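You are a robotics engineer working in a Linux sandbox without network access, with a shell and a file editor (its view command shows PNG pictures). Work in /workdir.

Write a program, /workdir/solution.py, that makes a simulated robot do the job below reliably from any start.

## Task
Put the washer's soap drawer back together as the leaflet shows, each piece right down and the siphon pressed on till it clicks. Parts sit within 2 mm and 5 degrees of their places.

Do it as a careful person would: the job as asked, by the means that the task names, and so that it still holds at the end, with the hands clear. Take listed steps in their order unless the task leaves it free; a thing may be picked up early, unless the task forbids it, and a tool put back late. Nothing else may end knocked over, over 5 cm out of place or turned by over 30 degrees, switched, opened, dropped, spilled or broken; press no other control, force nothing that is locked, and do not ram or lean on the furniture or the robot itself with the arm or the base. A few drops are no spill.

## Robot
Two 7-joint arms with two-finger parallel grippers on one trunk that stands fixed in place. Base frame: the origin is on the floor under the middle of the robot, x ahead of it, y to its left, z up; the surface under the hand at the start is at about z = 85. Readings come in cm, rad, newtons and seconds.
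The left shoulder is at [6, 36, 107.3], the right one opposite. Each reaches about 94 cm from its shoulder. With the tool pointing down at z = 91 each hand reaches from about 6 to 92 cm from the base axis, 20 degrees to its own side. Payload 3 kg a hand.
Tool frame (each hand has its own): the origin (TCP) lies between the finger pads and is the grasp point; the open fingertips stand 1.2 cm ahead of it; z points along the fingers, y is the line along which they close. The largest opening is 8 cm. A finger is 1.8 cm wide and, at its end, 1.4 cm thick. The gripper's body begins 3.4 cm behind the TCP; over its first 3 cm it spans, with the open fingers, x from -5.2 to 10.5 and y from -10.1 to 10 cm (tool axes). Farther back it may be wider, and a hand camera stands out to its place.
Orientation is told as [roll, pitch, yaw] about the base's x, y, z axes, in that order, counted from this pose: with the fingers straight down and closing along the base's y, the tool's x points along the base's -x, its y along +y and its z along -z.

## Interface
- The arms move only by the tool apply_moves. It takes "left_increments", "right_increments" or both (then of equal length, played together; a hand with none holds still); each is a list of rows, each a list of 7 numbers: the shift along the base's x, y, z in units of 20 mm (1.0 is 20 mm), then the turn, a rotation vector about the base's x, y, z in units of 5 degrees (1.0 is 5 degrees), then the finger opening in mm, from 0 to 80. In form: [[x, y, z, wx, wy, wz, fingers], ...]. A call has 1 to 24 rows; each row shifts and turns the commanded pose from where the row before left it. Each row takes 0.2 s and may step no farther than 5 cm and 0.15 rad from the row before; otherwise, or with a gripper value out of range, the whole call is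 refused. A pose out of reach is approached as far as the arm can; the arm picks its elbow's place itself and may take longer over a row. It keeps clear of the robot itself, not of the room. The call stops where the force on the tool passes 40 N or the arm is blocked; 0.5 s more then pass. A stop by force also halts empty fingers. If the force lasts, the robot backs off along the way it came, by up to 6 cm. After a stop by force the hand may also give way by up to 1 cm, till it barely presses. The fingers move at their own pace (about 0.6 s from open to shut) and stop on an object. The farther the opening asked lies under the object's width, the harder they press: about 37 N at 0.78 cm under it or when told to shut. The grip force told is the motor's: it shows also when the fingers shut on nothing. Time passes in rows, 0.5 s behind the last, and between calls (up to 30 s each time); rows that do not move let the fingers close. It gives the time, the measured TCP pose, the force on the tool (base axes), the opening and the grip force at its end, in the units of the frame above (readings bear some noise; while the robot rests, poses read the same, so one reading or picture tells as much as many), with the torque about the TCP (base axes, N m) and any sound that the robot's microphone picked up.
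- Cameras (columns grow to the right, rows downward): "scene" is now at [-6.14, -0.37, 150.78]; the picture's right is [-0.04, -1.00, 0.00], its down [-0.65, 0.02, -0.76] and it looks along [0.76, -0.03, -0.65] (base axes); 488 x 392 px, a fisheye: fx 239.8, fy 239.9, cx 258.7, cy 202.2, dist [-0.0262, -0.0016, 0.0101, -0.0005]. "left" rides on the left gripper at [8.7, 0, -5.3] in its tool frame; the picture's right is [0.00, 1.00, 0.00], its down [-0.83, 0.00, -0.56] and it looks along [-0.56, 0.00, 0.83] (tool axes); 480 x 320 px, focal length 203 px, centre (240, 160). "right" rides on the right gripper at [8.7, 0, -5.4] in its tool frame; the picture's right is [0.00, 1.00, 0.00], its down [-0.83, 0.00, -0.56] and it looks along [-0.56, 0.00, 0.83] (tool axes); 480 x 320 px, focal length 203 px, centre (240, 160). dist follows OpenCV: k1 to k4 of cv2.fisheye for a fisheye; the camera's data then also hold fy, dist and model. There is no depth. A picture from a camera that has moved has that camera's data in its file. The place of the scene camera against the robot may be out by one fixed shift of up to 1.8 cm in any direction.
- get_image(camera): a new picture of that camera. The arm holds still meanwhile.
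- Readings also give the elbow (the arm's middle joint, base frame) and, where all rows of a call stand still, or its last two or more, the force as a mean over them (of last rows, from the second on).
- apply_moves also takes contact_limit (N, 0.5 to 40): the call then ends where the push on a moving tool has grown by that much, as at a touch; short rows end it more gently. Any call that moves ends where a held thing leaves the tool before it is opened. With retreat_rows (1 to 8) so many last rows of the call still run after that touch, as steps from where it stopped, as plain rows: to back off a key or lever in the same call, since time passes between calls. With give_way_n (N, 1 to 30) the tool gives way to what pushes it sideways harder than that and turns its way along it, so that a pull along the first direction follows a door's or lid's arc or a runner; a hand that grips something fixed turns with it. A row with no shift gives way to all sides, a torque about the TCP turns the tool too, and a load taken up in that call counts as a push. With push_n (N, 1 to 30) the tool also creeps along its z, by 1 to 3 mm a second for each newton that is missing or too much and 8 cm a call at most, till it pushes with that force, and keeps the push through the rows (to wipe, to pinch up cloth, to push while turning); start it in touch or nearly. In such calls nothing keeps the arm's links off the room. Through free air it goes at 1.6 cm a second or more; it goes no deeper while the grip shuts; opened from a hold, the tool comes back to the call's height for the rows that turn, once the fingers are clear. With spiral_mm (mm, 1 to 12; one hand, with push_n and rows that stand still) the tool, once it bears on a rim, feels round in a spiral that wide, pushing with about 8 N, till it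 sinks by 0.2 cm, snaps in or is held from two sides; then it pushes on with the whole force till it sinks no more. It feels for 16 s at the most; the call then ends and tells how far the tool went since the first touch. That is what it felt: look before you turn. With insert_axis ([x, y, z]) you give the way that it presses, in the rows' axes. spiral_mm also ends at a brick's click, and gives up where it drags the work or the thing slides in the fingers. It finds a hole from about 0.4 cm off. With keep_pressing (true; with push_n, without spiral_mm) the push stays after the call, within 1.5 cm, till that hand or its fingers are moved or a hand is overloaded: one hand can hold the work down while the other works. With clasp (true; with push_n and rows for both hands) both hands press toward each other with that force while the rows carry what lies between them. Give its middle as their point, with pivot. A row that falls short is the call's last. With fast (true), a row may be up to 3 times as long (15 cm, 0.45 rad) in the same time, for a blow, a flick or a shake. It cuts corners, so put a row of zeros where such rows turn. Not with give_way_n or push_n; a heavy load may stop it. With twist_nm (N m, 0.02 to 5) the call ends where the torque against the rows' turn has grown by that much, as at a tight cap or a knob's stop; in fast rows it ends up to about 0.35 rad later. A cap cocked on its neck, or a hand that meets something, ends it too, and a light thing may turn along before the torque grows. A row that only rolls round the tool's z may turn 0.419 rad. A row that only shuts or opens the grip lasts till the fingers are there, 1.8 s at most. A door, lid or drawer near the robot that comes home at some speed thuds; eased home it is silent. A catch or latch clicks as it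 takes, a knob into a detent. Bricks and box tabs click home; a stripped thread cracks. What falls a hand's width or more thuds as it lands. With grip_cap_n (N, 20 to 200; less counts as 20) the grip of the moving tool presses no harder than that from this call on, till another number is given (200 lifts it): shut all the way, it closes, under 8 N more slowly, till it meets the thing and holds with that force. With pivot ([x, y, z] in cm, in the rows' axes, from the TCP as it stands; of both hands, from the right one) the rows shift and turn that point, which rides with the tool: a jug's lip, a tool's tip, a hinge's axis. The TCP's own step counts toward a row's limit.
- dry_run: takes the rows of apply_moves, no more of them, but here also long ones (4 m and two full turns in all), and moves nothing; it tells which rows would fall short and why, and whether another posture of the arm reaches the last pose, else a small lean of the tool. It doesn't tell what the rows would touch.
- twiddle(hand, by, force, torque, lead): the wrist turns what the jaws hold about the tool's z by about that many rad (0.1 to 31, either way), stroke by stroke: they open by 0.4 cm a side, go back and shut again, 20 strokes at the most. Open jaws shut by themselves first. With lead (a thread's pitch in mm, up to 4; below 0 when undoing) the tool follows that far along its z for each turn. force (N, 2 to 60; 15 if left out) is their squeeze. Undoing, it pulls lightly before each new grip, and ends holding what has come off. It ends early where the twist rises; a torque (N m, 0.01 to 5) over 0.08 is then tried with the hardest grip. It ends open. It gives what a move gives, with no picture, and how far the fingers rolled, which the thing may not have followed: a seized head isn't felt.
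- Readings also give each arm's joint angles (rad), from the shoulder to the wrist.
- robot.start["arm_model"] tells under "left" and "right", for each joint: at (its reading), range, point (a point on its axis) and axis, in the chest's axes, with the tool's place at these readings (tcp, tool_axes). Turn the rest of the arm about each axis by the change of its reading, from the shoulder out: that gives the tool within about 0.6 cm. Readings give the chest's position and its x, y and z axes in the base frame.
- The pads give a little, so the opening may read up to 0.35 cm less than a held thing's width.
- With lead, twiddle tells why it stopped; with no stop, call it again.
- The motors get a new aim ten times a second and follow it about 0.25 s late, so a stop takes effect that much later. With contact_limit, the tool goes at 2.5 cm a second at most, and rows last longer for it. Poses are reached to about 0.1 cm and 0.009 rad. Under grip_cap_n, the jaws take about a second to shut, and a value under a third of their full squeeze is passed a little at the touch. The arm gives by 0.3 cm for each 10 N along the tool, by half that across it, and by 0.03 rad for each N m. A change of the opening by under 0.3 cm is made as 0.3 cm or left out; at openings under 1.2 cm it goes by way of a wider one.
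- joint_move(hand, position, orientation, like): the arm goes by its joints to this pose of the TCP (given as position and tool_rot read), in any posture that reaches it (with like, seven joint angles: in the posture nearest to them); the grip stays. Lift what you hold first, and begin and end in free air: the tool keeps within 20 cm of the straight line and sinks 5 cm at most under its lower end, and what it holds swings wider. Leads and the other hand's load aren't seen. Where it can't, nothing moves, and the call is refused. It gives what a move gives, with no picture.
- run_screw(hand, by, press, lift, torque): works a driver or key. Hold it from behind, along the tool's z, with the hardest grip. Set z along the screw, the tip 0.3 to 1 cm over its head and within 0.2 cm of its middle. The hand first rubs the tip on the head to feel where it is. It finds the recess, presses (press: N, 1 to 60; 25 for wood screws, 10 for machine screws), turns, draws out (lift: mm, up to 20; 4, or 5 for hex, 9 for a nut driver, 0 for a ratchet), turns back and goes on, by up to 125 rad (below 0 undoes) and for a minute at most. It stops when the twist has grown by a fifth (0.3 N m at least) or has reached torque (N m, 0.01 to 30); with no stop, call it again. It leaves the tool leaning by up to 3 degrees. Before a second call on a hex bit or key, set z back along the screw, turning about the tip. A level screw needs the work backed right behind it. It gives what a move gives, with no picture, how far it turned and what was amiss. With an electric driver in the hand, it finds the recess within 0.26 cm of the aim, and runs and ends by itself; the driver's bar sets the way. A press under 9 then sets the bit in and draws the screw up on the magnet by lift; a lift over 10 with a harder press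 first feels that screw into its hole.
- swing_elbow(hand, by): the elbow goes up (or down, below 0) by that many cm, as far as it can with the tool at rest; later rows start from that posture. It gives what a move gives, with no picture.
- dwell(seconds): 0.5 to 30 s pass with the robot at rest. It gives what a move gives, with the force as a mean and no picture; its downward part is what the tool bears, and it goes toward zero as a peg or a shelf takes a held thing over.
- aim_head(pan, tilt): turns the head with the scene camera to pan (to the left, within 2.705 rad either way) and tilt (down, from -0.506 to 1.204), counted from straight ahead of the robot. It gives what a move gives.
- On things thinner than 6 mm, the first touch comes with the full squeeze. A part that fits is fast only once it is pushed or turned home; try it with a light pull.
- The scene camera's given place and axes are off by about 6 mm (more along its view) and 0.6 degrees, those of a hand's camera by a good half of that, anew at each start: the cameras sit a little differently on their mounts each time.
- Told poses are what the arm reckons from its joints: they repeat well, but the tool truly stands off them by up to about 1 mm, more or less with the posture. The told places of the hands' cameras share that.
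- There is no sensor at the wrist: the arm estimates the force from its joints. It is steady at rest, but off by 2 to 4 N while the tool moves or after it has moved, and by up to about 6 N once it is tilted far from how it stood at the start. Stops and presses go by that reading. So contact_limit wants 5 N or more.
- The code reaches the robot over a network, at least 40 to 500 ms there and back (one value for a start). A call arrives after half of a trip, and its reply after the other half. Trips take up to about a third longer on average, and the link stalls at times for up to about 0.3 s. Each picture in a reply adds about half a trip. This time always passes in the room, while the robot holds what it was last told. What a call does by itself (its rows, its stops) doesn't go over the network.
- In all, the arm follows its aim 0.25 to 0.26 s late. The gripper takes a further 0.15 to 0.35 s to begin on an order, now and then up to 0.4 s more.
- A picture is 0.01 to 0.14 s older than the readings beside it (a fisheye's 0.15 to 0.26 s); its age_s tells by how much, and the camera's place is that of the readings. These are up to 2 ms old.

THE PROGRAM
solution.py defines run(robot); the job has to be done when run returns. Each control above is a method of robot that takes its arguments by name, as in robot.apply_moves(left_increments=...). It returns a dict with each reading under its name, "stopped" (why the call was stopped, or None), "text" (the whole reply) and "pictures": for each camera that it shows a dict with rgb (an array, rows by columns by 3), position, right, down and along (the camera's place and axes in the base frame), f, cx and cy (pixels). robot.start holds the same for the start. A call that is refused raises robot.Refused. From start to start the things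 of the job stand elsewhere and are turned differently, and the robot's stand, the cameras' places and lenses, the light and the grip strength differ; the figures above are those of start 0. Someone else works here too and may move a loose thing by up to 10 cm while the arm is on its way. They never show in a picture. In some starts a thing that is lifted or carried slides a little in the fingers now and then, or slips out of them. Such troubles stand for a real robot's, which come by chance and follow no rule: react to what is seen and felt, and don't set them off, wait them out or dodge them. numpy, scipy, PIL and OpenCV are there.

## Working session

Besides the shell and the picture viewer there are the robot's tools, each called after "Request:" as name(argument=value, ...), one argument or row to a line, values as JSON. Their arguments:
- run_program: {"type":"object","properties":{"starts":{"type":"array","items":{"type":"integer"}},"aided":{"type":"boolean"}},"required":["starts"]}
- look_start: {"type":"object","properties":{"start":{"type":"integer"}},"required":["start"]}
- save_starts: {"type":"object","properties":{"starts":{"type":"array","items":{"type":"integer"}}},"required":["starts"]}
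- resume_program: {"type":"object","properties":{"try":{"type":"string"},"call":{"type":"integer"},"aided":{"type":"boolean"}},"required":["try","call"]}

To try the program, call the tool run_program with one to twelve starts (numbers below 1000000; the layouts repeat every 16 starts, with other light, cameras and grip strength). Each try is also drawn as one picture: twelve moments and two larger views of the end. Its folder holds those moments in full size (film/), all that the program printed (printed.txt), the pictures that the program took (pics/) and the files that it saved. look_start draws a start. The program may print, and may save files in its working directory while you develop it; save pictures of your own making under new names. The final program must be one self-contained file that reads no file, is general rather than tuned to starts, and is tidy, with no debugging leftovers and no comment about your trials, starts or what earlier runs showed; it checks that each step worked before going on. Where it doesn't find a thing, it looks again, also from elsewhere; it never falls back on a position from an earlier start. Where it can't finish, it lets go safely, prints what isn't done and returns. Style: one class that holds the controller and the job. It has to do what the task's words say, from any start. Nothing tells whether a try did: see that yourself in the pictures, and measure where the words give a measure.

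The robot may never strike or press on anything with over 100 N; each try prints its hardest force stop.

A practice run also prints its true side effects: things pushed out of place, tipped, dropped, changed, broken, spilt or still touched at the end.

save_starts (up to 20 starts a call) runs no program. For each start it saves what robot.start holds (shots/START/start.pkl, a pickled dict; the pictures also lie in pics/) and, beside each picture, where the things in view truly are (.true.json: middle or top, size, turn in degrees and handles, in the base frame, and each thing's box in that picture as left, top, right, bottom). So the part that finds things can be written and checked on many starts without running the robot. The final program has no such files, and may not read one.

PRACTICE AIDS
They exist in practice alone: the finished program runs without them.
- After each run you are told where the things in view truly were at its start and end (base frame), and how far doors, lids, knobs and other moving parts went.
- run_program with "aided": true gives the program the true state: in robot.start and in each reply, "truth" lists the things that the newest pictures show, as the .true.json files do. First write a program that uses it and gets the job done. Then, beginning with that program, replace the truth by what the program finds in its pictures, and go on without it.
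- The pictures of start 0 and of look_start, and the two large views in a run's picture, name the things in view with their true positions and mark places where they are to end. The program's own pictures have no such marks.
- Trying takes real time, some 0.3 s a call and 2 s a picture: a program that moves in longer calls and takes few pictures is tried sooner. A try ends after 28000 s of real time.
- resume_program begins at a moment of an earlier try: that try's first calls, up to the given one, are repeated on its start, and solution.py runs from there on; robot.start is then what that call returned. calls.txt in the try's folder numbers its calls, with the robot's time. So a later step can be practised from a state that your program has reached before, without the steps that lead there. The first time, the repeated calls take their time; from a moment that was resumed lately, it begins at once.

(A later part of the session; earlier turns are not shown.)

```bash
cd /workdir && cat src/c_move.py
```

```text
    # ------------------------------------------------------------------------ arms

    def tool(self, hand):
        pose = shift(*self.state[f"{hand}_position"])
        pose[:3, :3] = Rotation.from_euler("xyz", self.state[f"{hand}_tool_rot"]).as_matrix()
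        return pose @ DOWN

    def gap(self, hand):
        return self.state[f"{hand}_finger_gap"]

    def load(self, hand):
        return self.held if self.held and self.held.hand == hand else None

    def easy_yaw(self, hand, pose):
        """The tool's yaw with the wrist's last joint in the middle of its range."""
        return heading(pose[:3, 3] - self.shoulder[hand]) - 45 * SIDES[hand]

    def posture(self, hand, pose):
        """A tool pose as its position, its lean, and a yaw that does not pass the wrist's stop."""
        axis = np.cross(pose[:3, 2], Z)
        lean = unit(axis) * np.degrees(np.arctan2(np.linalg.norm(axis), -pose[2, 2]))
        yaw, easy = heading(-(turn(*-lean) @ pose)[:3, 0]), self.easy_yaw(hand, pose)
        return np.r_[pose[:3, 3], lean[:2], easy + wrapped(yaw - easy)]

    def wrist(self, hand, pose):
        flange = carry(pose, -20.7 * Z)
        inward = self.shoulder[hand] - flange
        return flange + 8.8 * unit(inward - (inward @ pose[:3, 2]) * pose[:3, 2])

    def strain(self, hand, pose, reserve=1.0):
        """How awkward a pose is for the arm; infinite if it is out of reach. Plans keep a reserve."""
        stretch = np.linalg.norm(self.wrist(hand, pose) - self.shoulder[hand])
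        if not 22 + 3 * reserve < stretch < 71.4 - reserve or pose[2, 2] > 0.4 - 0.2 * reserve:
            return np.inf
        wound = abs(self.posture(hand, pose)[5] - self.easy_yaw(hand, pose))
        if wound > 178 - 16 * reserve:
            return np.inf
        return (1.5 * ramp(stretch, 66, 70.5) + ramp(stretch, 42, 30) + 2 * ramp(wound, 90, 165)
                + 3 * (1 + pose[2, 2]))

    @staticmethod
    def body(pose, gap, load=None):
        """The boxes of a hand and of what it carries."""
        carried = [placed(pose @ inverse(load.grasp.pose), MODELS[load.name].boxes)] if load else []
        return joined([hand_boxes(pose, gap)] + carried)

    def forearm(self, hand, pose):
        wrist = self.wrist(hand, pose)
        back = unit(self.shoulder[hand] + 25 * Z - wrist)
        return axes(unit(np.cross(Z, back)), back, wrist + 13 * back)[None], np.array([[5.5, 5.5, 19]])

    def arm(self, hand, pose):
        """The boxes of a hand as it is now, and of its forearm, at a pose."""
        return joined([self.body(pose, self.gap(hand), self.load(hand)), self.forearm(hand, pose)])

    def ground(self):
        return placed(self.places["mat"], GROUND)

    def obstacles(self, without=()):
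        fixed = [placed(self.places["mat"], boxes) for boxes in (LEAFLET, HOLDERS, KEEP_OUT)]
        return joined(fixed + [self.things(without)])

    def all_round(self, hand):
        """All that a moving hand has to keep clear of."""
        load, other = self.load(hand), OTHER[hand]
        return joined([self.obstacles([load.name] if load else []), self.ground(),
                       self.arm(other, self.tool(other))])

    def lifted(self, pose, gap, load=None):
        """The pose raised, if need be, till hand and load pass over anything on the board."""
        frames, halves = self.body(pose, gap, load)
        lowest = (frames[:, 2, 3] - (abs(frames[:, 2, :3]) * halves).sum(1)).min()
        return shift(z=max(self.places["mat"][2, 3] + PASSING_HEIGHT - lowest, 0)) @ pose

    def between(self, hand, start, end, step, eased=False):
        """Poses that lead from start to end, about step cm or 2 * step degrees apart."""
        start, end = self.posture(hand, start), self.posture(hand, end)
        change = end - start
        length = max(np.linalg.norm(change[:3]), (np.linalg.norm(change[3:5]) + abs(change[5])) / 1.7)
        count = int(length / step) + 1 + eased
        shares = np.arange(1, count + 1) / count
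        if eased:
            shares = shares ** 2 * (3 - 2 * shares)
        return [shift(*six[:3]) @ turn(*six[3:5]) @ turn(z=six[5]) @ DOWN
                for six in start + shares[:, None] * change]

    def rows(self, hand, poses):
        steps = zip([self.aim[hand]] + poses, poses)
        return {f"{hand}_increments": [
            [*((end - start)[:3, 3] / 2).tolist(),
             *(np.degrees(rotation_vector(end @ inverse(start))) / 5).tolist(), 10.0 * self.opening[hand]]
            for start, end in steps]}

    def play(self, hand, poses, **options):
        """Leads a hand through poses, and returns why it stopped early, if it did."""
        for first in range(0, len(poses), 24):
            part = poses[first:first + 24]
            self.state = self.robot.apply_moves(**self.rows(hand, part), **options)
            self.clicked |= "snap" in self.state["text"]
            stopped = self.state["stopped"] or ("out of reach" if "out of reach" in self.state["text"] else None)
            lag = inverse(part[-1]) @ self.tool(hand)
            share = 1.0 if stopped else 0.0 if "contact_limit" in options else 0.2
            self.aim[hand] = part[-1] @ twist(share * np.r_[lag[:3, 3], rotation_vector(lag)])
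            self.check_hold()
            if stopped:
                return stopped
        return None

    def check_hold(self):
        """Follows the piece in the hand, and notices when it has gone."""
        if self.held:
            name, hand, grasp = self.held.name, self.held.hand, self.held.grasp
            self.places[name] = self.tool(hand) @ inverse(grasp.pose)
            if self.gap(hand) < 0.4 * grasp.width or "left the tool" in self.state["text"]:
                self.held = None
                self.lose(name)
                raise RuntimeError(f"the {name} has slipped out of the fingers")

    def lose(self, name):
        self.last_seen[name] = carry(self.places.pop(name), MODELS[name].middle)

    def move(self, hand, goal, step=3.0):
        """A straight move through free air."""
        stopped = self.play(hand, self.between(hand, self.aim[hand], goal, step, eased=True))
        if stopped:
            raise RuntimeError(f"the {hand} hand was stopped: {stopped}")

    def feel(self, hand, goal, step=0.4, limit=8):
        """A slow straight move that ends at a touch; returns whether there was one."""
        return bool(self.play(hand, self.between(hand, self.aim[hand], goal, step), contact_limit=limit))

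    def set_fingers(self, hand, opening):
        if opening != self.opening[hand]:
            self.opening[hand] = opening
            self.play(hand, [self.aim[hand]] * 4)

    def in_reach(self, hand, poses):
        poses = poses[::-1][::len(poses) // 24 + 1][::-1]
        return "fall short" not in self.robot.dry_run(**self.rows(hand, poses))["text"]

    def detours(self, hand, goal):
        """The corners of ways to a goal, up, over and down: the shortest first, but a load is kept
        from over the open shell, out of which it could hardly be picked."""
        start, load, ways = self.aim[hand], self.load(hand), {}
        first, last = (self.lifted(pose, self.gap(hand), load) for pose in (start, goal))
        for back, side, rise in product((0, 7, 14, 22), (0, -7, 7) if load else (0,), (0, 4, 9)):
            beside, lane = shift(y=side) @ last, max(first[0, 3], last[0, 3]) - back
            drawn = [shift(min(lane - pose[0, 3], 0), 0, rise) @ pose for pose in (first, beside)]
            corners = [start]
            for corner in (first, *drawn, beside, last, goal):
                if not np.allclose(corner, corners[-1], atol=1e-3):
                    corners.append(corner)
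            track = np.array([corner[:3, 3] for corner in corners])
            cost = np.linalg.norm(np.diff(track, axis=0), axis=1).sum() + 3 * len(corners)
            for leg in zip(track, track[1:]) if load else ():
                cost += 2.5 * (abs(carry(inverse(self.places["shell"]), spread(*leg)[0])[:, :2]) < (8, 13)).all(1).sum()
            ways[track.round(2).tobytes()] = cost, corners
        return [corners for _, corners in sorted(ways.values(), key=lambda way: way[0])]

    def paths(self, hand, goal):
        """Those ways to a goal that are within reach and clear of things, the roomy ones first."""
        others, narrow = self.all_round(hand), []
        ends = [(pose[:3, 3], clearance(self.arm(hand, pose), others)) for pose in (self.aim[hand], goal)]
        for corners in self.detours(hand, goal) if ends[1][1] > -0.1 else ():
            poses = [pose for leg in zip(corners, corners[1:]) for pose in self.between(hand, *leg, 2.5)]
            if any(self.strain(hand, pose, reserve=0) == np.inf for pose in poses):
                continue
            shortfall = 0.0
            for pose in poses:
                wanted = min(2.0, *(0.8 * room + 0.15 * np.linalg.norm(pose[:3, 3] - end) for end, room in ends))
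                room = clearance(self.arm(hand, pose), others)
                too_narrow = room < min(0.5, ends[0][1] - 0.1, ends[1][1] - 0.1)
                shortfall = np.inf if too_narrow else max(shortfall, wanted - room)
                if too_narrow:
                    break
            if shortfall == 0:
                yield corners[1:], poses
            elif shortfall < np.inf:
                narrow.append((shortfall, corners[1:], poses))
        yield from (entry[1:] for entry in sorted(narrow, key=lambda entry: entry[0]))

    def travel(self, hand, goal):
        """Takes a hand to a pose by a free path; returns whether there was one."""
        for corners, poses in islice(self.paths(hand, goal), 3):
            if not poses or self.in_reach(hand, poses):
                for corner in corners:
                    self.move(hand, corner, 2.2 if self.load(hand) else 3.0)
                return True
        return False

    def go(self, hand, goal):
        if not self.travel(hand, goal):
            raise RuntimeError(f"the {hand} hand has no free way")

    def park(self, hand):
        """Takes an empty hand out of the way."""
        x, y, z = self.places["mat"][:3, 3]
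        goal = shift(min(x - 20, 48), y + 42 * SIDES[hand], z + 20) @ DOWN
        if np.linalg.norm(self.posture(hand, goal) - self.posture(hand, self.aim[hand])) > 4:
            self.go(hand, goal)

    def untwist(self, hand):
        """Brings an arm whose shoulder has wound up back to its first posture, high over the free table."""
        self.park(OTHER[hand])
        x, y, z = self.places["mat"][:3, 3]
        goal = shift(min(x - 18, 52), y + 25 * SIDES[hand], z + 26) @ DOWN
        self.go(hand, goal)
        self.state = self.robot.joint_move(hand=hand, position=goal[:3, 3].tolist(), orientation=[0, 0, 0],
                                           like=self.robot.start[f"{hand}_joint angles"])
        self.aim[hand] = self.tool(hand)
        self.check_hold()

    # ------------------------------------------------------------------------ looking

    def look(self, hand, points, distances, merit, room=3.0):
        """Takes a picture of points from the free viewpoint that has the most merit, if there is one.

        merit: a function of the direction and the distance of a view."""
        target, other, options = np.mean(points, axis=0), OTHER[hand], []
        for yaw, lean, distance in product(range(0, 360, 30), (25, 10, -5, -20, -35), distances):
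            upright = turn(z=yaw) @ turn(y=lean) @ DOWN
            camera = upright @ self.lens[hand]
            pose = shift(*target - distance * camera[:3, 2] - camera[:3, 3]) @ upright
            effort = np.linalg.norm(self.posture(hand, pose) - self.posture(hand, self.aim[hand]))
            cost = 0.15 * self.strain(hand, pose) + effort / 1000 - merit(camera[:3, 2], distance)
            if cost < np.inf:
                options.append((cost, pose))
        others, tried = self.all_round(hand), 0
        screens = joined([hand_boxes(self.tool(other), self.gap(other)), placed(self.places["mat"], LEAFLET)])
        for _, pose in sorted(options, key=lambda option: option[0]):
            eye = (pose @ self.lens[hand])[:3, 3]
            if (self.lifted(pose, self.gap(hand))[2, 3] - pose[2, 3] < 0.01
                    and in_the_way(screens, eye, np.array(points)).mean() < 0.35
                    and clearance(self.arm(hand, pose), others) > room):
                if self.travel(hand, pose):
                    return self.take_view(hand)
                tried += 1
                if tried > 5:
                    break
        return None

    def look_round(self, hand, target, count, distances, room=3.0):
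        """Pictures of a place from directions that differ as much as they can."""
        views = []

        def merit(direction, distance):
            apart = [np.linalg.norm(direction - view.told[:3, 2]) for view in views]
            return 2 * min(apart + [0.9]) - distance / 30 - 3 * ramp(direction[2], -0.7, -0.2)

        self.park(OTHER[hand])
        self.set_fingers(hand, WIDE_OPEN)
        while len(views) < count and (view := self.look(hand, [target], distances, merit, room)):
            views.append(view)
        return views
```

```bash
cd /workdir && sed -n '1,380p' src/d_job.py
```

```text
    # ------------------------------------------------------------------------ finding things

    def middle(self, name):
        return carry(self.places[name], MODELS[name].middle)

    def note(self, name, pose):
        """Keeps a thing's pose. What sits in the drawer goes with it."""
        if name == "shell" and self.done:
            moved = pose @ inverse(self.places[name])
            self.places.update({piece: moved @ self.places[piece] for piece in self.done})
        if name == "siphon" and abs(pose[2, 2]) < 0.9:
            pose = pose @ turn(z=heading(-pose[2, :2]))
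        self.places[name] = pose

    def find_board(self):
        """Finds the kit board's mat with the scene camera."""
        for pan, tilt in ((0, 0.72), (0.3, 0.6), (-0.3, 0.6), (0, 0.95)):
            self.state = self.robot.aim_head(pan=pan, tilt=tilt)
            self.state = self.robot.dwell(seconds=0.5)
            views = [self.take_view("scene")]
            rough = self.candidates("mat", views, (65, 0), (42, 60), [TABLE_HEIGHT + BOARD_HEIGHT],
                                    range(-24, 25, 4), 2)
            pose, agreement = self.best_fit("mat", rough, views, (2, 2, 0.01, 1e-4, 1e-4, 0.1))
            if agreement > GLIMPSED:
                self.places["mat"] = pose
                return
        raise RuntimeError("the kit board is not in sight")

    def find_shell(self, views):
        mat = self.places["mat"]
        yaws = heading(mat[:3, 0]) + np.arange(-40, 41, 5)
        rough = self.candidates("shell", views, mat[:2, 3], (24, 30), [mat[2, 3]], yaws, 3)
        pose, agreement = self.best_fit("shell", rough, views, (1.5, 1.5, 0.5, 0.003, 0.003, 0.1))
        if agreement < 0.15:
            raise RuntimeError("the drawer's shell is not in sight")
        self.note("shell", pose)

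    def spot(self, name, views, middle, extent, likely=()):
        """Seeks a piece in the views round a point, and in likely poses; returns whether it was found."""
        floors = self.places["mat"][2, 3] - np.array([0, BOARD_HEIGHT])
        rough = self.candidates(name, views, middle[:2], extent, floors, range(0, 360, 15), 2)
        rough += [half_turned(pose, MODELS[name].middle) for pose in rough]
        pose, agreement = self.best_fit(name, [*likely, *rough], views, (0.7, 0.7, 0.4, 0.1, 0.1, 0.15))
        if agreement > FOUND:
            self.note(name, pose)
        return agreement > FOUND

    def survey(self, distances):
        """Finds all things, and learns how the cameras sit on the hands."""
        if not self.places:
            for hand, side in SIDES.items():
                x, y, z = self.aim[hand][:3, 3]
                self.move(hand, shift(min(x, 44), y, z) @ DOWN)
                self.move(hand, shift(40, 38 * side, max(z, 110)) @ DOWN)
            self.find_board()
        views = []
        for hand, side in SIDES.items():
            seen = self.look_round(hand, carry(self.places["mat"], (-1, 13 * side, 2)), 3, distances + 6, room=4.5)
            seen += self.look_round(hand, carry(self.places["mat"], (0, 0, 3)), 3, distances, room=4.5)
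            if len(seen) < 3:
                raise RuntimeError(f"the {hand} hand has no place to look from")
            self.balance_colours(seen)
            views += seen
        self.places["mat"], = self.refine([self.guess("mat", self.places["mat"], (3, 3, 1, 0.001, 0.001, 0.05))],
                                          views, (24, 16, 10, 6))
        self.find_shell(views)
        self.calibrate(views)
        for name in ("gate", "divider"):
            pose, agreement = self.best_fit(name, [self.places["mat"] @ MODELS[name].holder], views,
                                            (0.3, 0.1, 0.05, 0.02, 0.005, 0.02), reaches=(4, 3, 2))
            if agreement > GLIMPSED:
                self.note(name, pose)
        for name in ("front", "cover", "siphon"):
            self.spot(name, views, self.places["mat"][:3, 3], (26, 44))
        self.calibrate(views)

    def calibrate(self, views):
        """Fits all things and the cameras' mounts together."""
        guesses = [self.guess(name, levelled(pose, pose[2, 3]), (0.5, 0.5, 0.5, 0.001, 0.001, 0.03))
                   if name in ("mat", "shell") else self.guess(name, pose, (0.3, 0.3, 0.2, 0.05, 0.05, 0.05))
                   for name, pose in self.places.items()]
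        for guess, pose in zip(guesses, self.refine(guesses, views, (7, 5, 3, 2), view_play=0.05, calibrate=True)):
            self.note(guess.name, pose)

    def search(self, name):
        """Looks for a piece where it was last, and then all over the workplace."""
        mat, thing = self.places["mat"], MODELS[name]
        areas = [carry(mat, (x, y, 1)) for x, y in ((0, -22), (0, 22), (0, 0), (-20, -15), (-20, 15), (-5, -40))]
        if name in self.last_seen:
            last = np.r_[min(self.last_seen[name][0], mat[0, 3] + 8), self.last_seen[name][1], mat[2, 3] + 1]
            areas = [last] + sorted(areas, key=lambda area: np.linalg.norm(area - last))
        likely = [self.seat(name)] + ([mat @ thing.holder] if hasattr(thing, "holder") else [])
        for distances, area in product(((26, 32), (19, 23)), areas):
            views = self.look_round("left" if area[1] > mat[1, 3] else "right", area, 4, distances)
            if len(views) > 1 and self.spot(name, views, area, (20, 20), likely + self.tumbled(name, views, area)):
                return
        raise LookupError(f"the {name} is not to be found")

    def missed(self, name, views):
        """Whether the views should show a thing well, and do not."""
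        pose = self.places[name]
        return (sum(len(self.outline(view, name, pose)[0]) for view in views) > 25
                and self.best_fit(name, [pose], views, (0.15, 0.15, 0.1, 0.01, 0.01, 0.02))[1] < GLIMPSED)

    # ------------------------------------------------------------------------ planning

    def seat(self, name):
        return self.places["shell"] @ MODELS[name].seat

    def stance(self, hand, name, pose, grasp, obstacles, plays=(0.8, 0.45)):
        """What it costs to have the hand on a piece that rests at pose, and the opening to use.

        plays: the room to leave between each finger and the piece, in the order of choice."""
        best, tool = (np.inf, None), pose @ grasp.pose
        reserve = 0.3 * self.reserve if self.load(hand) else self.reserve
        if tool[2, 2] > -0.6 or self.strain(hand, tool, reserve) == np.inf:
            return best
        hover = backed_off(tool, HOVER)
        load = name and Record(name=name, grasp=grasp)
        above = [hover, self.lifted(hover, grasp.width), self.lifted(tool, grasp.width, load)]
        strain = max(self.strain(hand, other, reserve) for other in [tool] + above)
        if strain == np.inf:
            return best
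        strain += 2 * ramp(SIDES[hand] * (self.places["mat"] - tool)[1, 3], 5, 25)
        overhead = joined([hand_boxes(other, max(grasp.width + 1.6, LOOKING_GAP)) for other in above]
                          + [self.forearm(hand, other) for other in (tool, above[-1])])
        room_overhead = clearance(overhead, obstacles) - 0.6
        for price, play in enumerate(plays):
            opening = float(np.clip(grasp.width + 2 * play, NEARLY_SHUT, WIDE_OPEN))
            if clearance(hand_boxes(tool, opening), self.ground()) > (-0.3 if grasp.on_ground else 0.02):
                hands = joined(hand_boxes(backed_off(tool, back), opening) for back in (0, 1.5, 3.5))
                room = min(clearance(hands, obstacles), room_overhead)
                if room > 0.15 * reserve:
                    best = min(best, (strain + price + 2 * ramp(room, 1.0, 0.1), opening))
            if best[0] < strain + 1:
                break
        return best

    def seating(self, hand, name, grasp):
        """The cheapest way to bring a piece home with this grasp: the cost, the arrival and the opening."""
        best = np.inf, None, None
        if grasp.final:
            obstacles, seat = self.obstacles([name]), self.seat(name)
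            for arrival in sorted(MODELS[name].arrivals, key=lambda a: self.strain(hand, seat @ a @ grasp.pose))[:6]:
                cost, opening = self.stance(hand, name, seat @ arrival, grasp, obstacles, plays=(0.6, 0.25))
                cost += 250 * (1 - arrival[2, 2])
                if cost < best[0]:
                    best = cost, arrival, opening
        return best

    def meeting(self, name, grasps):
        """Where the hands best hold a piece together with these grasps: the cost and its pose."""
        left, right = grasps["left"].pose, grasps["right"].pose
        across = left[:3, 2] - right[:3, 2]
        if np.linalg.norm(across) < 0.5 or clearance(*(hand_boxes(grasp.pose, min(grasp.width + 1.8, WIDE_OPEN))
                                                       for grasp in grasps.values())) < 0.4:
            return np.inf, None
        down = left[:3, 2] + right[:3, 2]
        down = unit(down) if np.linalg.norm(down) > 0.1 else left[:3, 0]
        own = axes(-unit(across), unit(np.cross(across, np.cross(-down, across))), (left + right)[:3, 3] / 2)
        x, y, z = self.places["mat"][:3, 3]
        spot = (max(x - 20, 50), np.clip(0, y - 10, y + 10)) if x > 63 else (54, y - 22)
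        best, others = (np.inf, None), joined([self.obstacles([name]), self.ground()])
        for rise, yaw, roll in product((12, 17), (0, -25, 25), (0, -40, 40, -90, 90, 180)):
            pose = shift(*spot, z + rise) @ turn(z=yaw) @ turn(y=roll) @ inverse(own)
            cost = abs(yaw) / 50 + (rise - 12) / 5 + sum(self.strain(hand, pose @ grasps[hand].pose) for hand in SIDES)
            if cost < best[0] and all(clearance(hand_boxes(pose @ grasp.pose, WIDE_OPEN), others) > 2
                                      for grasp in grasps.values()):
                best = cost, pose
        return best

    def endings(self, name):
        """For each hand, the grasps that bring a piece home, each with its cost, cheapest first."""
        endings = {hand: [(grasp.cost + self.seating(hand, name, grasp)[0], grasp) for grasp in MODELS[name].grasps]
                   for hand in SIDES}
        return {hand: sorted((entry for entry in entries if entry[0] < np.inf), key=lambda entry: entry[0])
                for hand, entries in endings.items()}

    def handing(self, hand, name, grasp, endings):
        """The cheapest way home by way of the other hand: the cost, its grasp and where they meet."""
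        best = np.inf, None, None
        for ending, second in endings[OTHER[hand]]:
            ending += HANDOVER_COST + FAILURE_COST * self.failed.count((OTHER[hand], id(second)))
            if ending < best[0]:
                cost, pose = self.meeting(name, {hand: grasp, OTHER[hand]: second})
                if ending + cost < best[0]:
                    best = ending + cost, second, pose
        return best

    def takings(self, name, pose, without=()):
        """The ways to take a piece up from a pose, cheapest first."""
        obstacles, ways = self.obstacles([name, *without]), []
        for hand, grasp in product(SIDES, MODELS[name].grasps):
            cost, opening = self.stance(hand, name, pose, grasp, obstacles)
            if cost < np.inf:
                cost += grasp.cost + FAILURE_COST * self.failed.count((hand, id(grasp)))
                ways.append(Record(cost=cost, name=name, hand=hand, grasp=grasp, opening=opening))
        return sorted(ways, key=lambda way: way.cost)

    def route(self, name, pose, endings, without=()):
        """The way to take a piece up from which it is best brought home, or None."""
        best = np.inf, None
        for way in self.takings(name, pose, without):
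            if way.cost < best[0]:
                hold = way.grasp.becomes or way.grasp
                onward = min([cost - hold.cost for cost, grasp in endings[way.hand] if grasp is hold], default=np.inf)
                if min(onward, best[0] - way.cost) > HANDOVER_COST + 2:
                    onward = min(onward, self.handing(way.hand, name, hold, endings)[0])
                if way.cost + onward < best[0]:
                    best = way.cost + onward, way
        return best[1]

    def touches(self, name, slide):
        """Random poses that set a fingertip to a piece to slide it: behind it, or pressed on it."""
        pose, middle, dice = self.places[name], self.middle(name), np.random.default_rng(0)
        points, ahead, across = carry(pose, MODELS[name].points) - middle, unit(slide), unit(np.cross(Z, slide))
        top, height = points[:, 2].max(), np.ptp(points[:, 2])
        draggable = height < 3 and (name != "siphon" or np.linalg.norm(np.cross(slide, pose[:3, 2])) < 2.8)
        for _ in range(2500):
            pressed, aside = draggable and (height < 0.8 or dice.random() < 0.4), 0.7 * dice.choice(points)
            lean, roll = dice.uniform((-45, -15), (45, 0)) / (1 + pressed)
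            tool, opening = turn(z=dice.uniform(0, 360)) @ turn(x=roll) @ turn(y=lean) @ DOWN, dice.choice((NEARLY_SHUT, 4.5, 8))
            tip = carry(tool @ shift(y=opening / 2), FINGERTIP)
            spot, depth = aside, 0.0
            if not pressed:
                rear = (points[abs((points - aside) @ across) < 1.5] @ ahead).min()
                spot = aside + (rear - np.ptp(tip @ ahead) / 2 - 0.4 - aside @ ahead) * ahead
                depth = dice.uniform(max(height - 1.5, min(height - 0.35, 0.6)), height - 0.35)
            spot = np.r_[(middle + spot - tip.mean(0))[:2], middle[2] + top - depth - tip[:, 2].min()]
            yield Record(pose=shift(*spot) @ tool, width=float(opening), on_ground=False, pressed=pressed,
                         rise=depth + 0.5, cost=pressed + abs(aside @ across))

    def pushing(self, name, slide):
        """The best touch to slide a piece by so much, with its hand, or None. The hand comes down
        where the slide ends, and reaches back over the piece."""
        best, obstacles, everything = (np.inf, None), self.obstacles([name]), self.obstacles()
        for touch in self.touches(name, slide):
            start = hand_boxes(touch.pose, touch.width)
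            if clearance(start, self.ground()) > 0.1 and clearance(start, obstacles if touch.pressed else everything) > 0.3:
                room = clearance(joined(placed(shift(*share * slide + rise * Z), start)
                                        for share, rise in product((0, 0.5), (0, touch.rise))), obstacles)
                for hand in SIDES if room > 0.3 else ():
                    cost = touch.cost + 2 * ramp(room, 1.5, 0.3) + self.strain(hand, shift(z=touch.rise) @ touch.pose)
                    if cost < best[0]:
                        cost += self.stance(hand, None, shift(*slide), touch, obstacles, plays=(0,))[0]
                    if cost < best[0]:
                        best = cost, Record(name=name, hand=hand, touch=touch, slide=slide)
        return best[1]

    def sliding(self, name):
        """A way to slide a piece to where it can be taken, or else has more room; or None."""
        pose, boxes, obstacles, slides = self.places[name], MODELS[name].boxes, self.obstacles([name]), []
        barriers = joined([obstacles, placed(shift(z=-0.5), self.ground())])
        start = clearance(placed(pose, boxes), obstacles)
        for angle, length in product(range(0, 360, 30), (2.7, 5, 9)):
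            slide = carry(turn(z=angle), length * X)
            on_the_way = [placed(shift(*share * slide) @ pose, boxes) for share in (0.2, 0.4, 0.7, 1)]
            if clearance(joined(on_the_way), barriers) > min(start - 0.1, 0.1):
                gain = min(clearance(on_the_way[-1], obstacles), 8) - start - 0.2 * slide[0]
                gain += 8 * bool(self.takings(name, shift(*slide) @ pose))
                slides += [(gain - FAILURE_COST * self.failed.count((name, *slide)), slide)] * int(gain > 0)
        ways = (self.pushing(name, slide) for _, slide in sorted(slides, key=lambda entry: -entry[0]))
        return next(filter(None, ways), None)

    def resting_places(self, hand, name, grasp):
        """Where the held piece can be laid on the free table, each with the opening to let it go."""
        thing, mat, pose = MODELS[name], self.places["mat"], self.places[name]
        rest = max((rest for rest, _ in thing.rests), key=lambda rest: rest[2, :3] @ pose[2, :3])
        settled = twist([0, 0, 0, *Rotation.align_vectors([Z], [pose[:3, :3] @ rest[2, :3]])[0].as_rotvec()]) @ pose
        obstacles, places = self.obstacles([name]), []
        for lying, y, yaw in product((settled, pose), (22, 8, -8), sorted(range(-180, 180, 30), key=abs)):
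            foot = [*carry(lying, thing.middle)[:2], carry(lying, thing.corners)[:, 2].min()]
            place = mat @ shift(-20, y * SIDES[hand], -BOARD_HEIGHT) @ turn(z=yaw) @ shift(*np.negative(foot)) @ lying
            if clearance(placed(place, thing.boxes), obstacles) > 4 and (lying is settled or not places):
                cost, opening = self.stance(hand, name, shift(z=0.3) @ place, grasp, obstacles)
                if cost < np.inf:
                    places.append((place, opening))
        return places

    # ------------------------------------------------------------------------ handling

    def shut_on(self, hand, name, grasp):
        """Shuts the fingers; returns the hold if their gap shows that they have the piece as intended.

        The jaws centre the piece, but leave it as it lay between them."""
        off = inverse(self.places[name] @ grasp.pose) @ self.tool(hand)
        grasp = grasp.becomes or grasp
        made = grasp.pose @ twist((off[0, 3], 0, off[2, 3], 0, rotation_vector(off)[1], 0))
        self.set_fingers(hand, 0.0)
        self.play(hand, [self.aim[hand]] * 2)
        if not -min(0.45, 0.6 * grasp.width) < self.gap(hand) - grasp.width < 0.3:
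            return None
        return Record(name=name, hand=hand, grasp=Record(**{**vars(grasp), "pose": made}), mishaps=0)

    def check_scene(self, name, view):
        """Finds a piece exactly, from over it, and makes sure that nothing near it has been moved."""
        pose, agreement = self.best_fit(name, [self.places[name]], [view], (0.2, 0.2, 0.04, 0.01, 0.01, 0.03),
                                        reaches=(6, 4, 3, 2))
        moved = [other for other in ORDER if other not in (name, *self.done) and self.doubted.count(other) < 2
                 and np.linalg.norm(self.middle(other) - self.middle(name)) < 22 and self.missed(other, [view])]
        self.doubted += moved
        if agreement < FOUND:
            moved.append(name)
        for piece in moved:
            self.lose(piece)
        if moved:
            raise RuntimeError(f"not where it was: {', '.join(moved)}")
        self.places[name] = pose

    def pick(self, way):
        name, hand, grasp = way.name, way.hand, way.grasp
        self.failed.append((hand, id(grasp)))
        self.park(OTHER[hand])
        self.set_fingers(hand, max(way.opening, LOOKING_GAP))
        self.go(hand, backed_off(self.places[name] @ grasp.pose, HOVER))
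        self.check_scene(name, self.take_view(hand))
        goal = self.places[name] @ grasp.pose
        self.set_fingers(hand, way.opening)
        self.move(hand, backed_off(goal, HOVER - 1))
        if not self.feel(hand, backed_off(goal, 1.5), step=0.5):
            self.feel(hand, backed_off(goal, -0.3 * grasp.on_ground), step=0.3)
        if np.linalg.norm((self.tool(hand) - goal)[:3, 3]) < 0.5:
            self.held = self.shut_on(hand, name, grasp)
        if not self.held:
            self.set_fingers(hand, way.opening)
            self.move(hand, backed_off(self.aim[hand], HOVER))
            self.lose(name)
            raise RuntimeError(f"the fingers missed the {name}")
        self.failed.pop()
        self.move(hand, self.lifted(self.aim[hand], self.gap(hand), self.held), step=1.5)

    def slide(self, way):
        """Pushes or drags a piece a short way over the table. Where it ends has to be seen anew."""
        name, hand, touch, along = way.name, way.hand, way.touch, shift(*way.slide)
        over = shift(z=touch.rise) @ touch.pose
        self.failed.append((name, *way.slide))
        self.park(OTHER[hand])
        self.set_fingers(hand, touch.width)
        self.go(hand, along @ shift(z=HOVER) @ touch.pose)
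        if not any(self.feel(hand, pose, step=0.5) for pose in (along @ over, over, touch.pose)) or touch.pressed:
            guard = {"push_n": 8} if touch.pressed else {"contact_limit": 12}
            self.play(hand, self.between(hand, self.aim[hand], along @ self.aim[hand], 0.4), **guard)
        self.places[name] = along @ self.places[name]
        self.lose(name)
        self.move(hand, shift(z=touch.rise) @ self.aim[hand], step=1.0)
        self.move(hand, along @ over, step=1.5)

    def let_go(self, opening):
        """Opens the fingers round the piece and draws the hand off upward."""
        hand, self.held = self.held.hand, None
        self.set_fingers(hand, opening)
        self.move(hand, backed_off(self.aim[hand], 3.5), step=1.0)

    def lay_aside(self, endings=None):
        """Lays the held piece on the table; given its endings, so that it can be taken home from there."""
        name, hand, grasp = self.held.name, self.held.hand, self.held.grasp
        self.park(OTHER[hand])
        places = self.resting_places(hand, name, grasp)
        for place, opening in chain((entry for entry in places if endings and self.route(name, entry[0], endings)),
                                    places):
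            if self.travel(hand, shift(z=2.0) @ place @ grasp.pose):
                self.feel(hand, shift(z=-1.0) @ place @ grasp.pose, step=0.25, limit=6)
                self.let_go(opening)
                self.lose(name)
                return
        raise RuntimeError(f"there is no place to lay the {name} down")

    def measure_hold(self, views, with_shell):
        """Finds how the piece sits between the fingers, and where the shell is, in the same views."""
        name, grasp, tool = self.held.name, self.held.grasp, self.tool(self.held.hand)
        wobble = 0.008 if grasp.width < 2 else 0.04
        firm, loose = (0.15, 0.08, 0.15, wobble, 0.006, wobble), (0.5, 0.08, 0.5, wobble, 0.12, wobble)
        pose, agreement = self.best_fit(name, [tool @ inverse(grasp.pose)], views, firm, tool)
        slides = product((0, -0.6, 0.6), (0, 0.9), (0, -12, 12, -30, 30)) if agreement < SURE else [(0, 0, 0)]
        slid, better = self.best_fit(name, [tool @ shift(x, 0, z) @ turn(y=lean) @ inverse(grasp.pose)
                                            for x, z, lean in slides], views, loose, tool)
        pose, agreement, play = (slid, better, loose) if better > agreement + 0.06 else (pose, agreement, firm)
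        if agreement < FOUND:
            raise RuntimeError(f"the {name} is not to be made out between the fingers")
```

```bash
cd /workdir && sed -n '381,800p' src/d_job.py; cat src/dev.py
```

```text
        self.places[name] = pose
        if with_shell:
            flat = levelled(self.places["shell"], self.places["mat"][2, 3])
            guesses = [self.guess(name, pose, play, tool),
                       self.guess("shell", flat, (0.3, 0.3, 0.07, 0.002, 0.002, 0.03))]
            pose, shell = self.refine(guesses, views, (7, 4, 3, 2), view_play=0.08)
            if self.agreement("shell", shell, views) < FOUND:
                self.find_shell(self.look_round(OTHER[self.held.hand], self.middle("shell"), 4, (28, 34)))
                raise RuntimeError("the drawer's shell was not where it had been")
            self.note("shell", shell)
        self.places[name] = pose
        grasp.pose = inverse(pose) @ tool

    def watch(self, name, hand):
        """A picture of a piece at this hand, taken by the other hand from the side."""
        closing = self.tool(hand)[:3, 1]
        points = carry(self.places[name], MODELS[name].points[::5])
        self.set_fingers(OTHER[hand], WIDE_OPEN)
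        view = self.look(OTHER[hand], points, (19, 23, 28, 34),
                         lambda direction, distance: 20 * (0.4 + abs(direction @ closing)) / distance, room=2.5)
        return view or self.take_view(OTHER[hand])

    def hand_over(self, second, meeting):
        name, giver = self.held.name, self.held.hand
        taker = OTHER[giver]
        opening = min(second.width + 1.8, WIDE_OPEN)
        self.failed.append((taker, id(second)))
        self.park(taker)
        self.go(giver, meeting @ self.held.grasp.pose)
        self.set_fingers(taker, max(opening, LOOKING_GAP))
        self.go(taker, self.places[name] @ second.pose @ shift(z=-HOVER))
        self.measure_hold([self.take_view(taker), self.take_view(giver)], with_shell=False)
        goal = self.places[name] @ second.pose
        if clearance(hand_boxes(goal, opening), hand_boxes(self.tool(giver), self.gap(giver))) < 0.2:
            self.failed.pop()
            raise RuntimeError(f"the {name} has slid, and the hands would meet")
        self.set_fingers(taker, opening)
        self.move(taker, goal @ shift(z=1 - HOVER))
        taken = None if self.feel(taker, goal, step=0.5) else self.shut_on(taker, name, second)
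        leaver, width = (giver, self.held.grasp.width) if taken else (taker, second.width)
        self.held = taken or self.held
        self.set_fingers(leaver, min(width + 1.6, WIDE_OPEN))
        self.move(leaver, self.aim[leaver] @ shift(z=-HOVER), step=1.5)
        if not taken:
            raise RuntimeError(f"the {taker} hand missed the {name}")
        self.failed.pop()
        self.park(giver)

    def press(self, hand):
        """Presses the held piece down, a little harder each time, till it clicks or bears the full push."""
        for _ in range(9):
            self.feel(hand, shift(z=-0.2) @ self.aim[hand], step=0.1, limit=15)
            if self.clicked or self.state[f"{hand}_force"][2] > FULL_PUSH:
                self.clicked = True
                return

    def insert(self, arrival, opening):
        """Lines the held piece up over its seat by both cameras, and lowers it till it is home."""
        name, hand, thing = self.held.name, self.held.hand, MODELS[self.held.name]
        nudge = NUDGES[self.held.mishaps]

        def over_seat(height):
            return self.seat(name) @ shift(*nudge, height) @ arrival @ self.held.grasp.pose

        def is_down():
            return abs((self.tool(hand) - over_seat(0))[2, 3]) < 0.45

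        self.park(OTHER[hand])
        self.go(hand, over_seat(thing.entry + 2.0))
        for look in range(4):
            side = self.take_view(OTHER[hand]) if look else self.watch(name, hand)
            self.measure_hold([self.take_view(hand), side], with_shell=True)
            change = inverse(self.tool(hand)) @ over_seat(thing.entry + (0.8 if look else 2.0))
            self.move(hand, over_seat(thing.entry + 0.8), step=1.0)
            if np.linalg.norm(change[:3, 3]) < 0.3 and np.linalg.norm(rotation_vector(change)) < 0.04:
                break
        self.clicked = False
        if not self.feel(hand, over_seat(0.6), step=0.3):
            self.feel(hand, over_seat(-0.6), step=0.15, limit=10)
        if name == "siphon" and is_down():
            self.press(hand)
        if not (self.clicked if name == "siphon" else is_down()):
            self.move(hand, over_seat(thing.entry + 2.0), step=1.0)
            raise RuntimeError(f"the {name} has not gone home")
        self.let_go(opening)
        pose, agreement = self.best_fit(name, [self.seat(name)], [self.take_view(camera) for camera in SIDES],
                                        (0.1, 0.1, 0.3, 0.02, 0.02, 0.02), reaches=(6, 4, 3, 2))
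        if agreement < GLIMPSED:
            self.lose(name)
            raise RuntimeError(f"the {name} is not to be seen in its place")
        self.places[name] = pose

    # ------------------------------------------------------------------------ the job

    def is_home(self, name):
        return self.mismatch(name, self.places[name], self.seat(name)) < 0.6 and (name != "siphon" or self.clicked)

    def carry_on(self, name):
        """Does the next step with the piece in the hand."""
        hand, grasp = self.held.hand, self.held.grasp
        if self.held.name != name or self.held.mishaps >= len(NUDGES):
            return self.lay_aside()
        cost, arrival, opening = self.seating(hand, name, grasp)
        if cost < np.inf:
            return self.insert(arrival, opening)
        endings = self.endings(name)
        cost, second, meeting = self.handing(hand, name, grasp, endings)
        return self.hand_over(second, meeting) if cost < np.inf else self.lay_aside(endings)

    def advance(self, name):
        """Does the next step on a piece's way home."""
        for hand in SIDES:
            if abs(self.state[f"{hand}_joint angles"][0]) > WOUND_SHOULDER:
                return self.untwist(hand)
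        if self.held:
            return self.carry_on(name)
        for piece in ORDER:
            if piece not in self.places:
                return self.search(piece)
        if self.is_home(name):
            return self.done.append(name)
        endings = self.endings(name)
        way = self.route(name, self.places[name], endings)
        return self.pick(way) if way else self.make_room(name, endings)

    def make_room(self, name, endings):
        """Takes up a piece that is in the way, or else the piece itself, or else slides it."""
        blocking = [piece for piece in ORDER if piece not in (name, *self.done)
                    and self.route(name, self.places[name], endings, without=[piece])]
        for piece in blocking + [name]:
            if ways := self.takings(piece, self.places[piece]):
                return self.pick(ways[0])
        for piece in [name] + blocking:
            if way := self.sliding(piece):
                return self.slide(way)
        self.reserve /= 3
        self.lose(name)
        raise (RuntimeError if self.reserve > 0.1 else LookupError)(f"there is no way to take the {name}")

    def attempt(self, step, *arguments):
        """Does a step; returns whether it went well, and tells the trouble if not."""
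        try:
            step(*arguments)
            return True
        except (RuntimeError, self.robot.Refused) as trouble:
            print(f"Setback: {trouble}.")
            if self.held:
                self.held.mishaps += 1
            return False

    def fit(self, name):
        self.reserve = 1.0
        for _ in range(STEPS_PER_PIECE):
            if name in self.done:
                return
            self.attempt(self.advance, name)
        raise LookupError(f"no way was found to fit the {name}")

    def inspect(self):
        """Looks the drawer over. A piece that is not in its place counts as not done."""
        views = self.look_round("left", self.middle("shell"), 2, (24, 28))
        flat = levelled(self.places["shell"], self.places["mat"][2, 3])
        self.note("shell", self.refine([self.guess("shell", flat, (0.3, 0.3, 0.07, 0.002, 0.002, 0.03))], views)[0])
        for name in [name for name in ORDER if self.missed(name, views)]:
            self.done.remove(name)
            self.lose(name)

    def set_down(self):
        """Lowers the held piece till something bears it, and lets go."""
        hand = self.held.hand
        self.feel(hand, shift(z=TABLE_HEIGHT - self.aim[hand][2, 3]) @ self.aim[hand], limit=6)
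        self.let_go(min(self.held.grasp.width + 1.2, WIDE_OPEN))

    def run(self):
        try:
            if not any(self.attempt(self.survey, np.array([23, 28]) + farther) for farther in (0, 4, -3)):
                raise LookupError("the drawer is not to be found")
            for name in ORDER:
                self.fit(name)
            self.attempt(self.inspect)
            for name in ORDER:
                self.fit(name)
        except LookupError as trouble:
            print(f"Giving up: {trouble}.")
        for release in (self.lay_aside, self.set_down):
            if self.held:
                self.attempt(release)
        for hand in SIDES if self.places else ():
            self.attempt(self.park, hand)
        missing = [name for name in ORDER if name not in self.done]
        print(f"Not done: {', '.join(missing)}." if missing else "The drawer is back together.")


def run(robot):
    DrawerJob(robot).run()


# ======== DEV ONLY ========
import pickle, time, traceback
NAMES = {"liquid gate": "gate", "drawer divider": "divider", "softener siphon": "siphon", "softener cover": "cover",
         "drawer front": "front", "soap drawer shell": "shell", "drawer kit board": "mat"}
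CENTRE = {"gate": (0, 0, 3.3), "divider": (0, 0, 3.3), "siphon": (0, 0, 3.4), "cover": (0, 0, 1.25),
          "front": (0, -0.35, 3.5), "shell": (0, 0, 2.5), "mat": (0, 0, 0.15)}
np.set_printoptions(precision=2, suppress=True, linewidth=200)


class Recorder:
    def __init__(self, robot):
        self.r, self.start, self.Refused = robot, robot.start, robot.Refused
        self.log, self.truth, self.n, self.snaps = [("start", {}, robot.start)], {}, 0, {}

    def __getattr__(self, name):
        def call(**k):
            o = getattr(self.r, name)(**k)
            self.n += 1
            self.log.append((name, k, o))
            for t in o.get("truth") or []:
                if t["name"] in NAMES:
                    self.truth[NAMES[t["name"]]] = dict(t, n=self.n)
            if name == "dry_run" and "short" in o["text"]:
                print("   dry:", o["text"][:160].replace("\n", " "))
            if name == "apply_moves":
                extra = [l for l in o["text"].split("\n") if l.split(":")[0].split("_")[0] not in
                         ("time", "left", "right", "chest position", "chest axes", "head pan, tilt") and "allow a turn" not in l and l.strip()]
                h = "left" if "left_increments" in k else "right"
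                if extra or "contact_limit" in k:
                    print(f"   #{self.n} {h} {o[h + '_position']} F{o[h + '_force']} gap {o[h + '_finger_gap']}", " | ".join(extra)[:170])
            return o
        return call


class Dev(DrawerJob):
    def versus(self, name, pose=None):
        pose = self.places.get(name) if pose is None else pose
        if pose is None:
            return f"{name}: unknown"
        c, t = carry(pose, CENTRE[name]), self.robot.truth.get(name)
        s = f"{name} {c} yaw {heading(-pose[:3, 1]):.1f} tilt {np.degrees(np.arccos(np.clip(pose[2, 2], -1, 1))):.1f}"
        if t:
            s += f" | err {c - t['centre']} yaw {t['yaw']} tilt {t['tilt']} age {self.robot.n - t['n']}"
        return s

    def take_view(self, camera):
        view = super().take_view(camera)
        view.n = self.robot.n
        state = {k: v for k, v in vars(self).items() if k not in ("robot", "state")}
        self.robot.snaps[view.n] = pickle.dumps((camera, state, dict(self.state, pictures=None), dict(self.robot.truth)))
        return view

    def best_fit(self, name, poses, views, *a, **k):
        pose, agreement = super().best_fit(name, poses, views, *a, **k)
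        print(f"   #{self.robot.n} fit {len(poses)}x{len(views)} {agreement:.2f}", self.versus(name, pose) if pose is not None else name)
        return pose, agreement

    def calibrate(self, views):
        super().calibrate(views)
        print("  mounts", {h: np.r_[e[:3], np.degrees(e[3:])] for h, e in self.mount_error.items()}, self.gain)
        for name in self.places:
            print("    ", self.versus(name), f"{self.agreement(name, self.places[name], views):.2f}")

    def measure_hold(self, views, with_shell):
        before = self.held.grasp.pose
        super().measure_hold(views, with_shell)
        d = inverse(self.held.grasp.pose) @ before
        print("   hold change", d[:3, 3], np.degrees(rotation_vector(d)), "|", self.versus(self.held.name))
        if with_shell:
            print("        ", self.versus("shell"), f"{self.agreement('shell', self.places['shell'], views):.2f}")

    def pick(self, way):
        print(f"#{self.robot.n} t={self.state['time']:.0f} PICK {way.name} {way.hand} cost {way.cost:.1f} open {way.opening:.1f} w {way.grasp.width}",
              self.posture(way.hand, self.places[way.name] @ way.grasp.pose), "in piece", way.grasp.pose[:3, 3], way.grasp.pose[:3, 2])
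        super().pick(way)

    def hand_over(self, second, meeting):
        print(f"#{self.robot.n} t={self.state['time']:.0f} HANDOVER", self.posture(self.held.hand, meeting @ self.held.grasp.pose),
              self.posture(OTHER[self.held.hand], meeting @ second.pose))
        super().hand_over(second, meeting)

    def insert(self, seat, opening):
        print(f"#{self.robot.n} t={self.state['time']:.0f} INSERT {self.held.name} {self.held.hand}", self.posture(self.held.hand, self.seat(self.held.name) @ seat @ self.held.grasp.pose), opening, f'tilt {np.degrees(np.arccos(min(seat[2,2],1))):.0f}')
        super().insert(seat, opening)

    def lay_aside(self, *a, **k):
        print(f"#{self.robot.n} t={self.state['time']:.0f} ASIDE {self.held.name}")
        super().lay_aside(*a, **k)

    def slide(self, way):
        print(f"#{self.robot.n} t={self.state['time']:.0f} SLIDE {way.name} {way.hand} {way.slide} pressed {way.touch.pressed} open {way.touch.width}",
              self.posture(way.hand, way.touch.pose))
        super().slide(way)

    def untwist(self, hand):
        print(f"#{self.robot.n} t={self.state['time']:.0f} UNTWIST {hand}", np.degrees(self.state[f"{hand}_joint angles"]))
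        super().untwist(hand)
        print("   now", np.degrees(self.state[f"{hand}_joint angles"]), self.state["text"][-200:].replace("\n", " "))

    def move(self, hand, goal, step=3.0):
        poses = self.between(hand, self.aim[hand], goal, step, eased=True)
        length = np.linalg.norm((goal - self.aim[hand])[:3, 3])
        if not hasattr(self, "dice"):
            self.dice, self.drops = np.random.default_rng(int(abs(self.robot.start["head pan, tilt"][0]) * 1e4)), []
        if (self.load(hand) and self.drops.count(self.held.name) < 1 and len(self.drops) < 3
                and self.dice.random() < CHAOS * length / 40):
            self.drops.append(self.held.name)
            self.play(hand, poses[:self.dice.integers(1, len(poses) + 1)])
            print(f"#{self.robot.n} t={self.state['time']:.0f} CHAOS drop {self.held.name} at", carry(inverse(self.places["mat"]), self.middle(self.held.name)))
            self.set_fingers(hand, min(self.held.grasp.width + 1.2, 8))
            self.play(hand, [self.aim[hand]] * 3)
            self.set_fingers(hand, 0.0)
            self.play(hand, [self.aim[hand]] * 3)
        super().move(hand, goal, step)

    def search(self, name):
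        print(f"#{self.robot.n} t={self.state['time']:.0f} SEARCH {name}")
        super().search(name)


def run(robot):
    import builtins
    rec = Recorder(robot)
    t0 = time.process_time()
    out, told = open("dev.txt", "w"), []

    def both(*a, **k):
        builtins.print(*a, file=out, flush=True)
        line = " ".join(map(str, a))
        if not line.startswith(("#", " ")) and line not in told:
            told.append(line)
            builtins.print(f"[{rec.n}]", line[:110] if "Traceback" not in line else line)
    globals()["print"] = both
    try:
        Dev(rec).run()
    except Exception:
        print(traceback.format_exc())
    print("cpu", round(time.process_time() - t0), "calls", rec.n, "pictures", sum(l[0] == "get_image" for l in rec.log))
    if True:
        pickle.dump(rec.snaps, open("snaps.pkl", "wb"))
        slim = [(n, k, dict(o, pictures={c: dict(p, rgb=None) for c, p in (o.get("pictures") or {}).items()})) for n, k, o in rec.log]
        pickle.dump(slim, open("log.pkl", "wb"))
```

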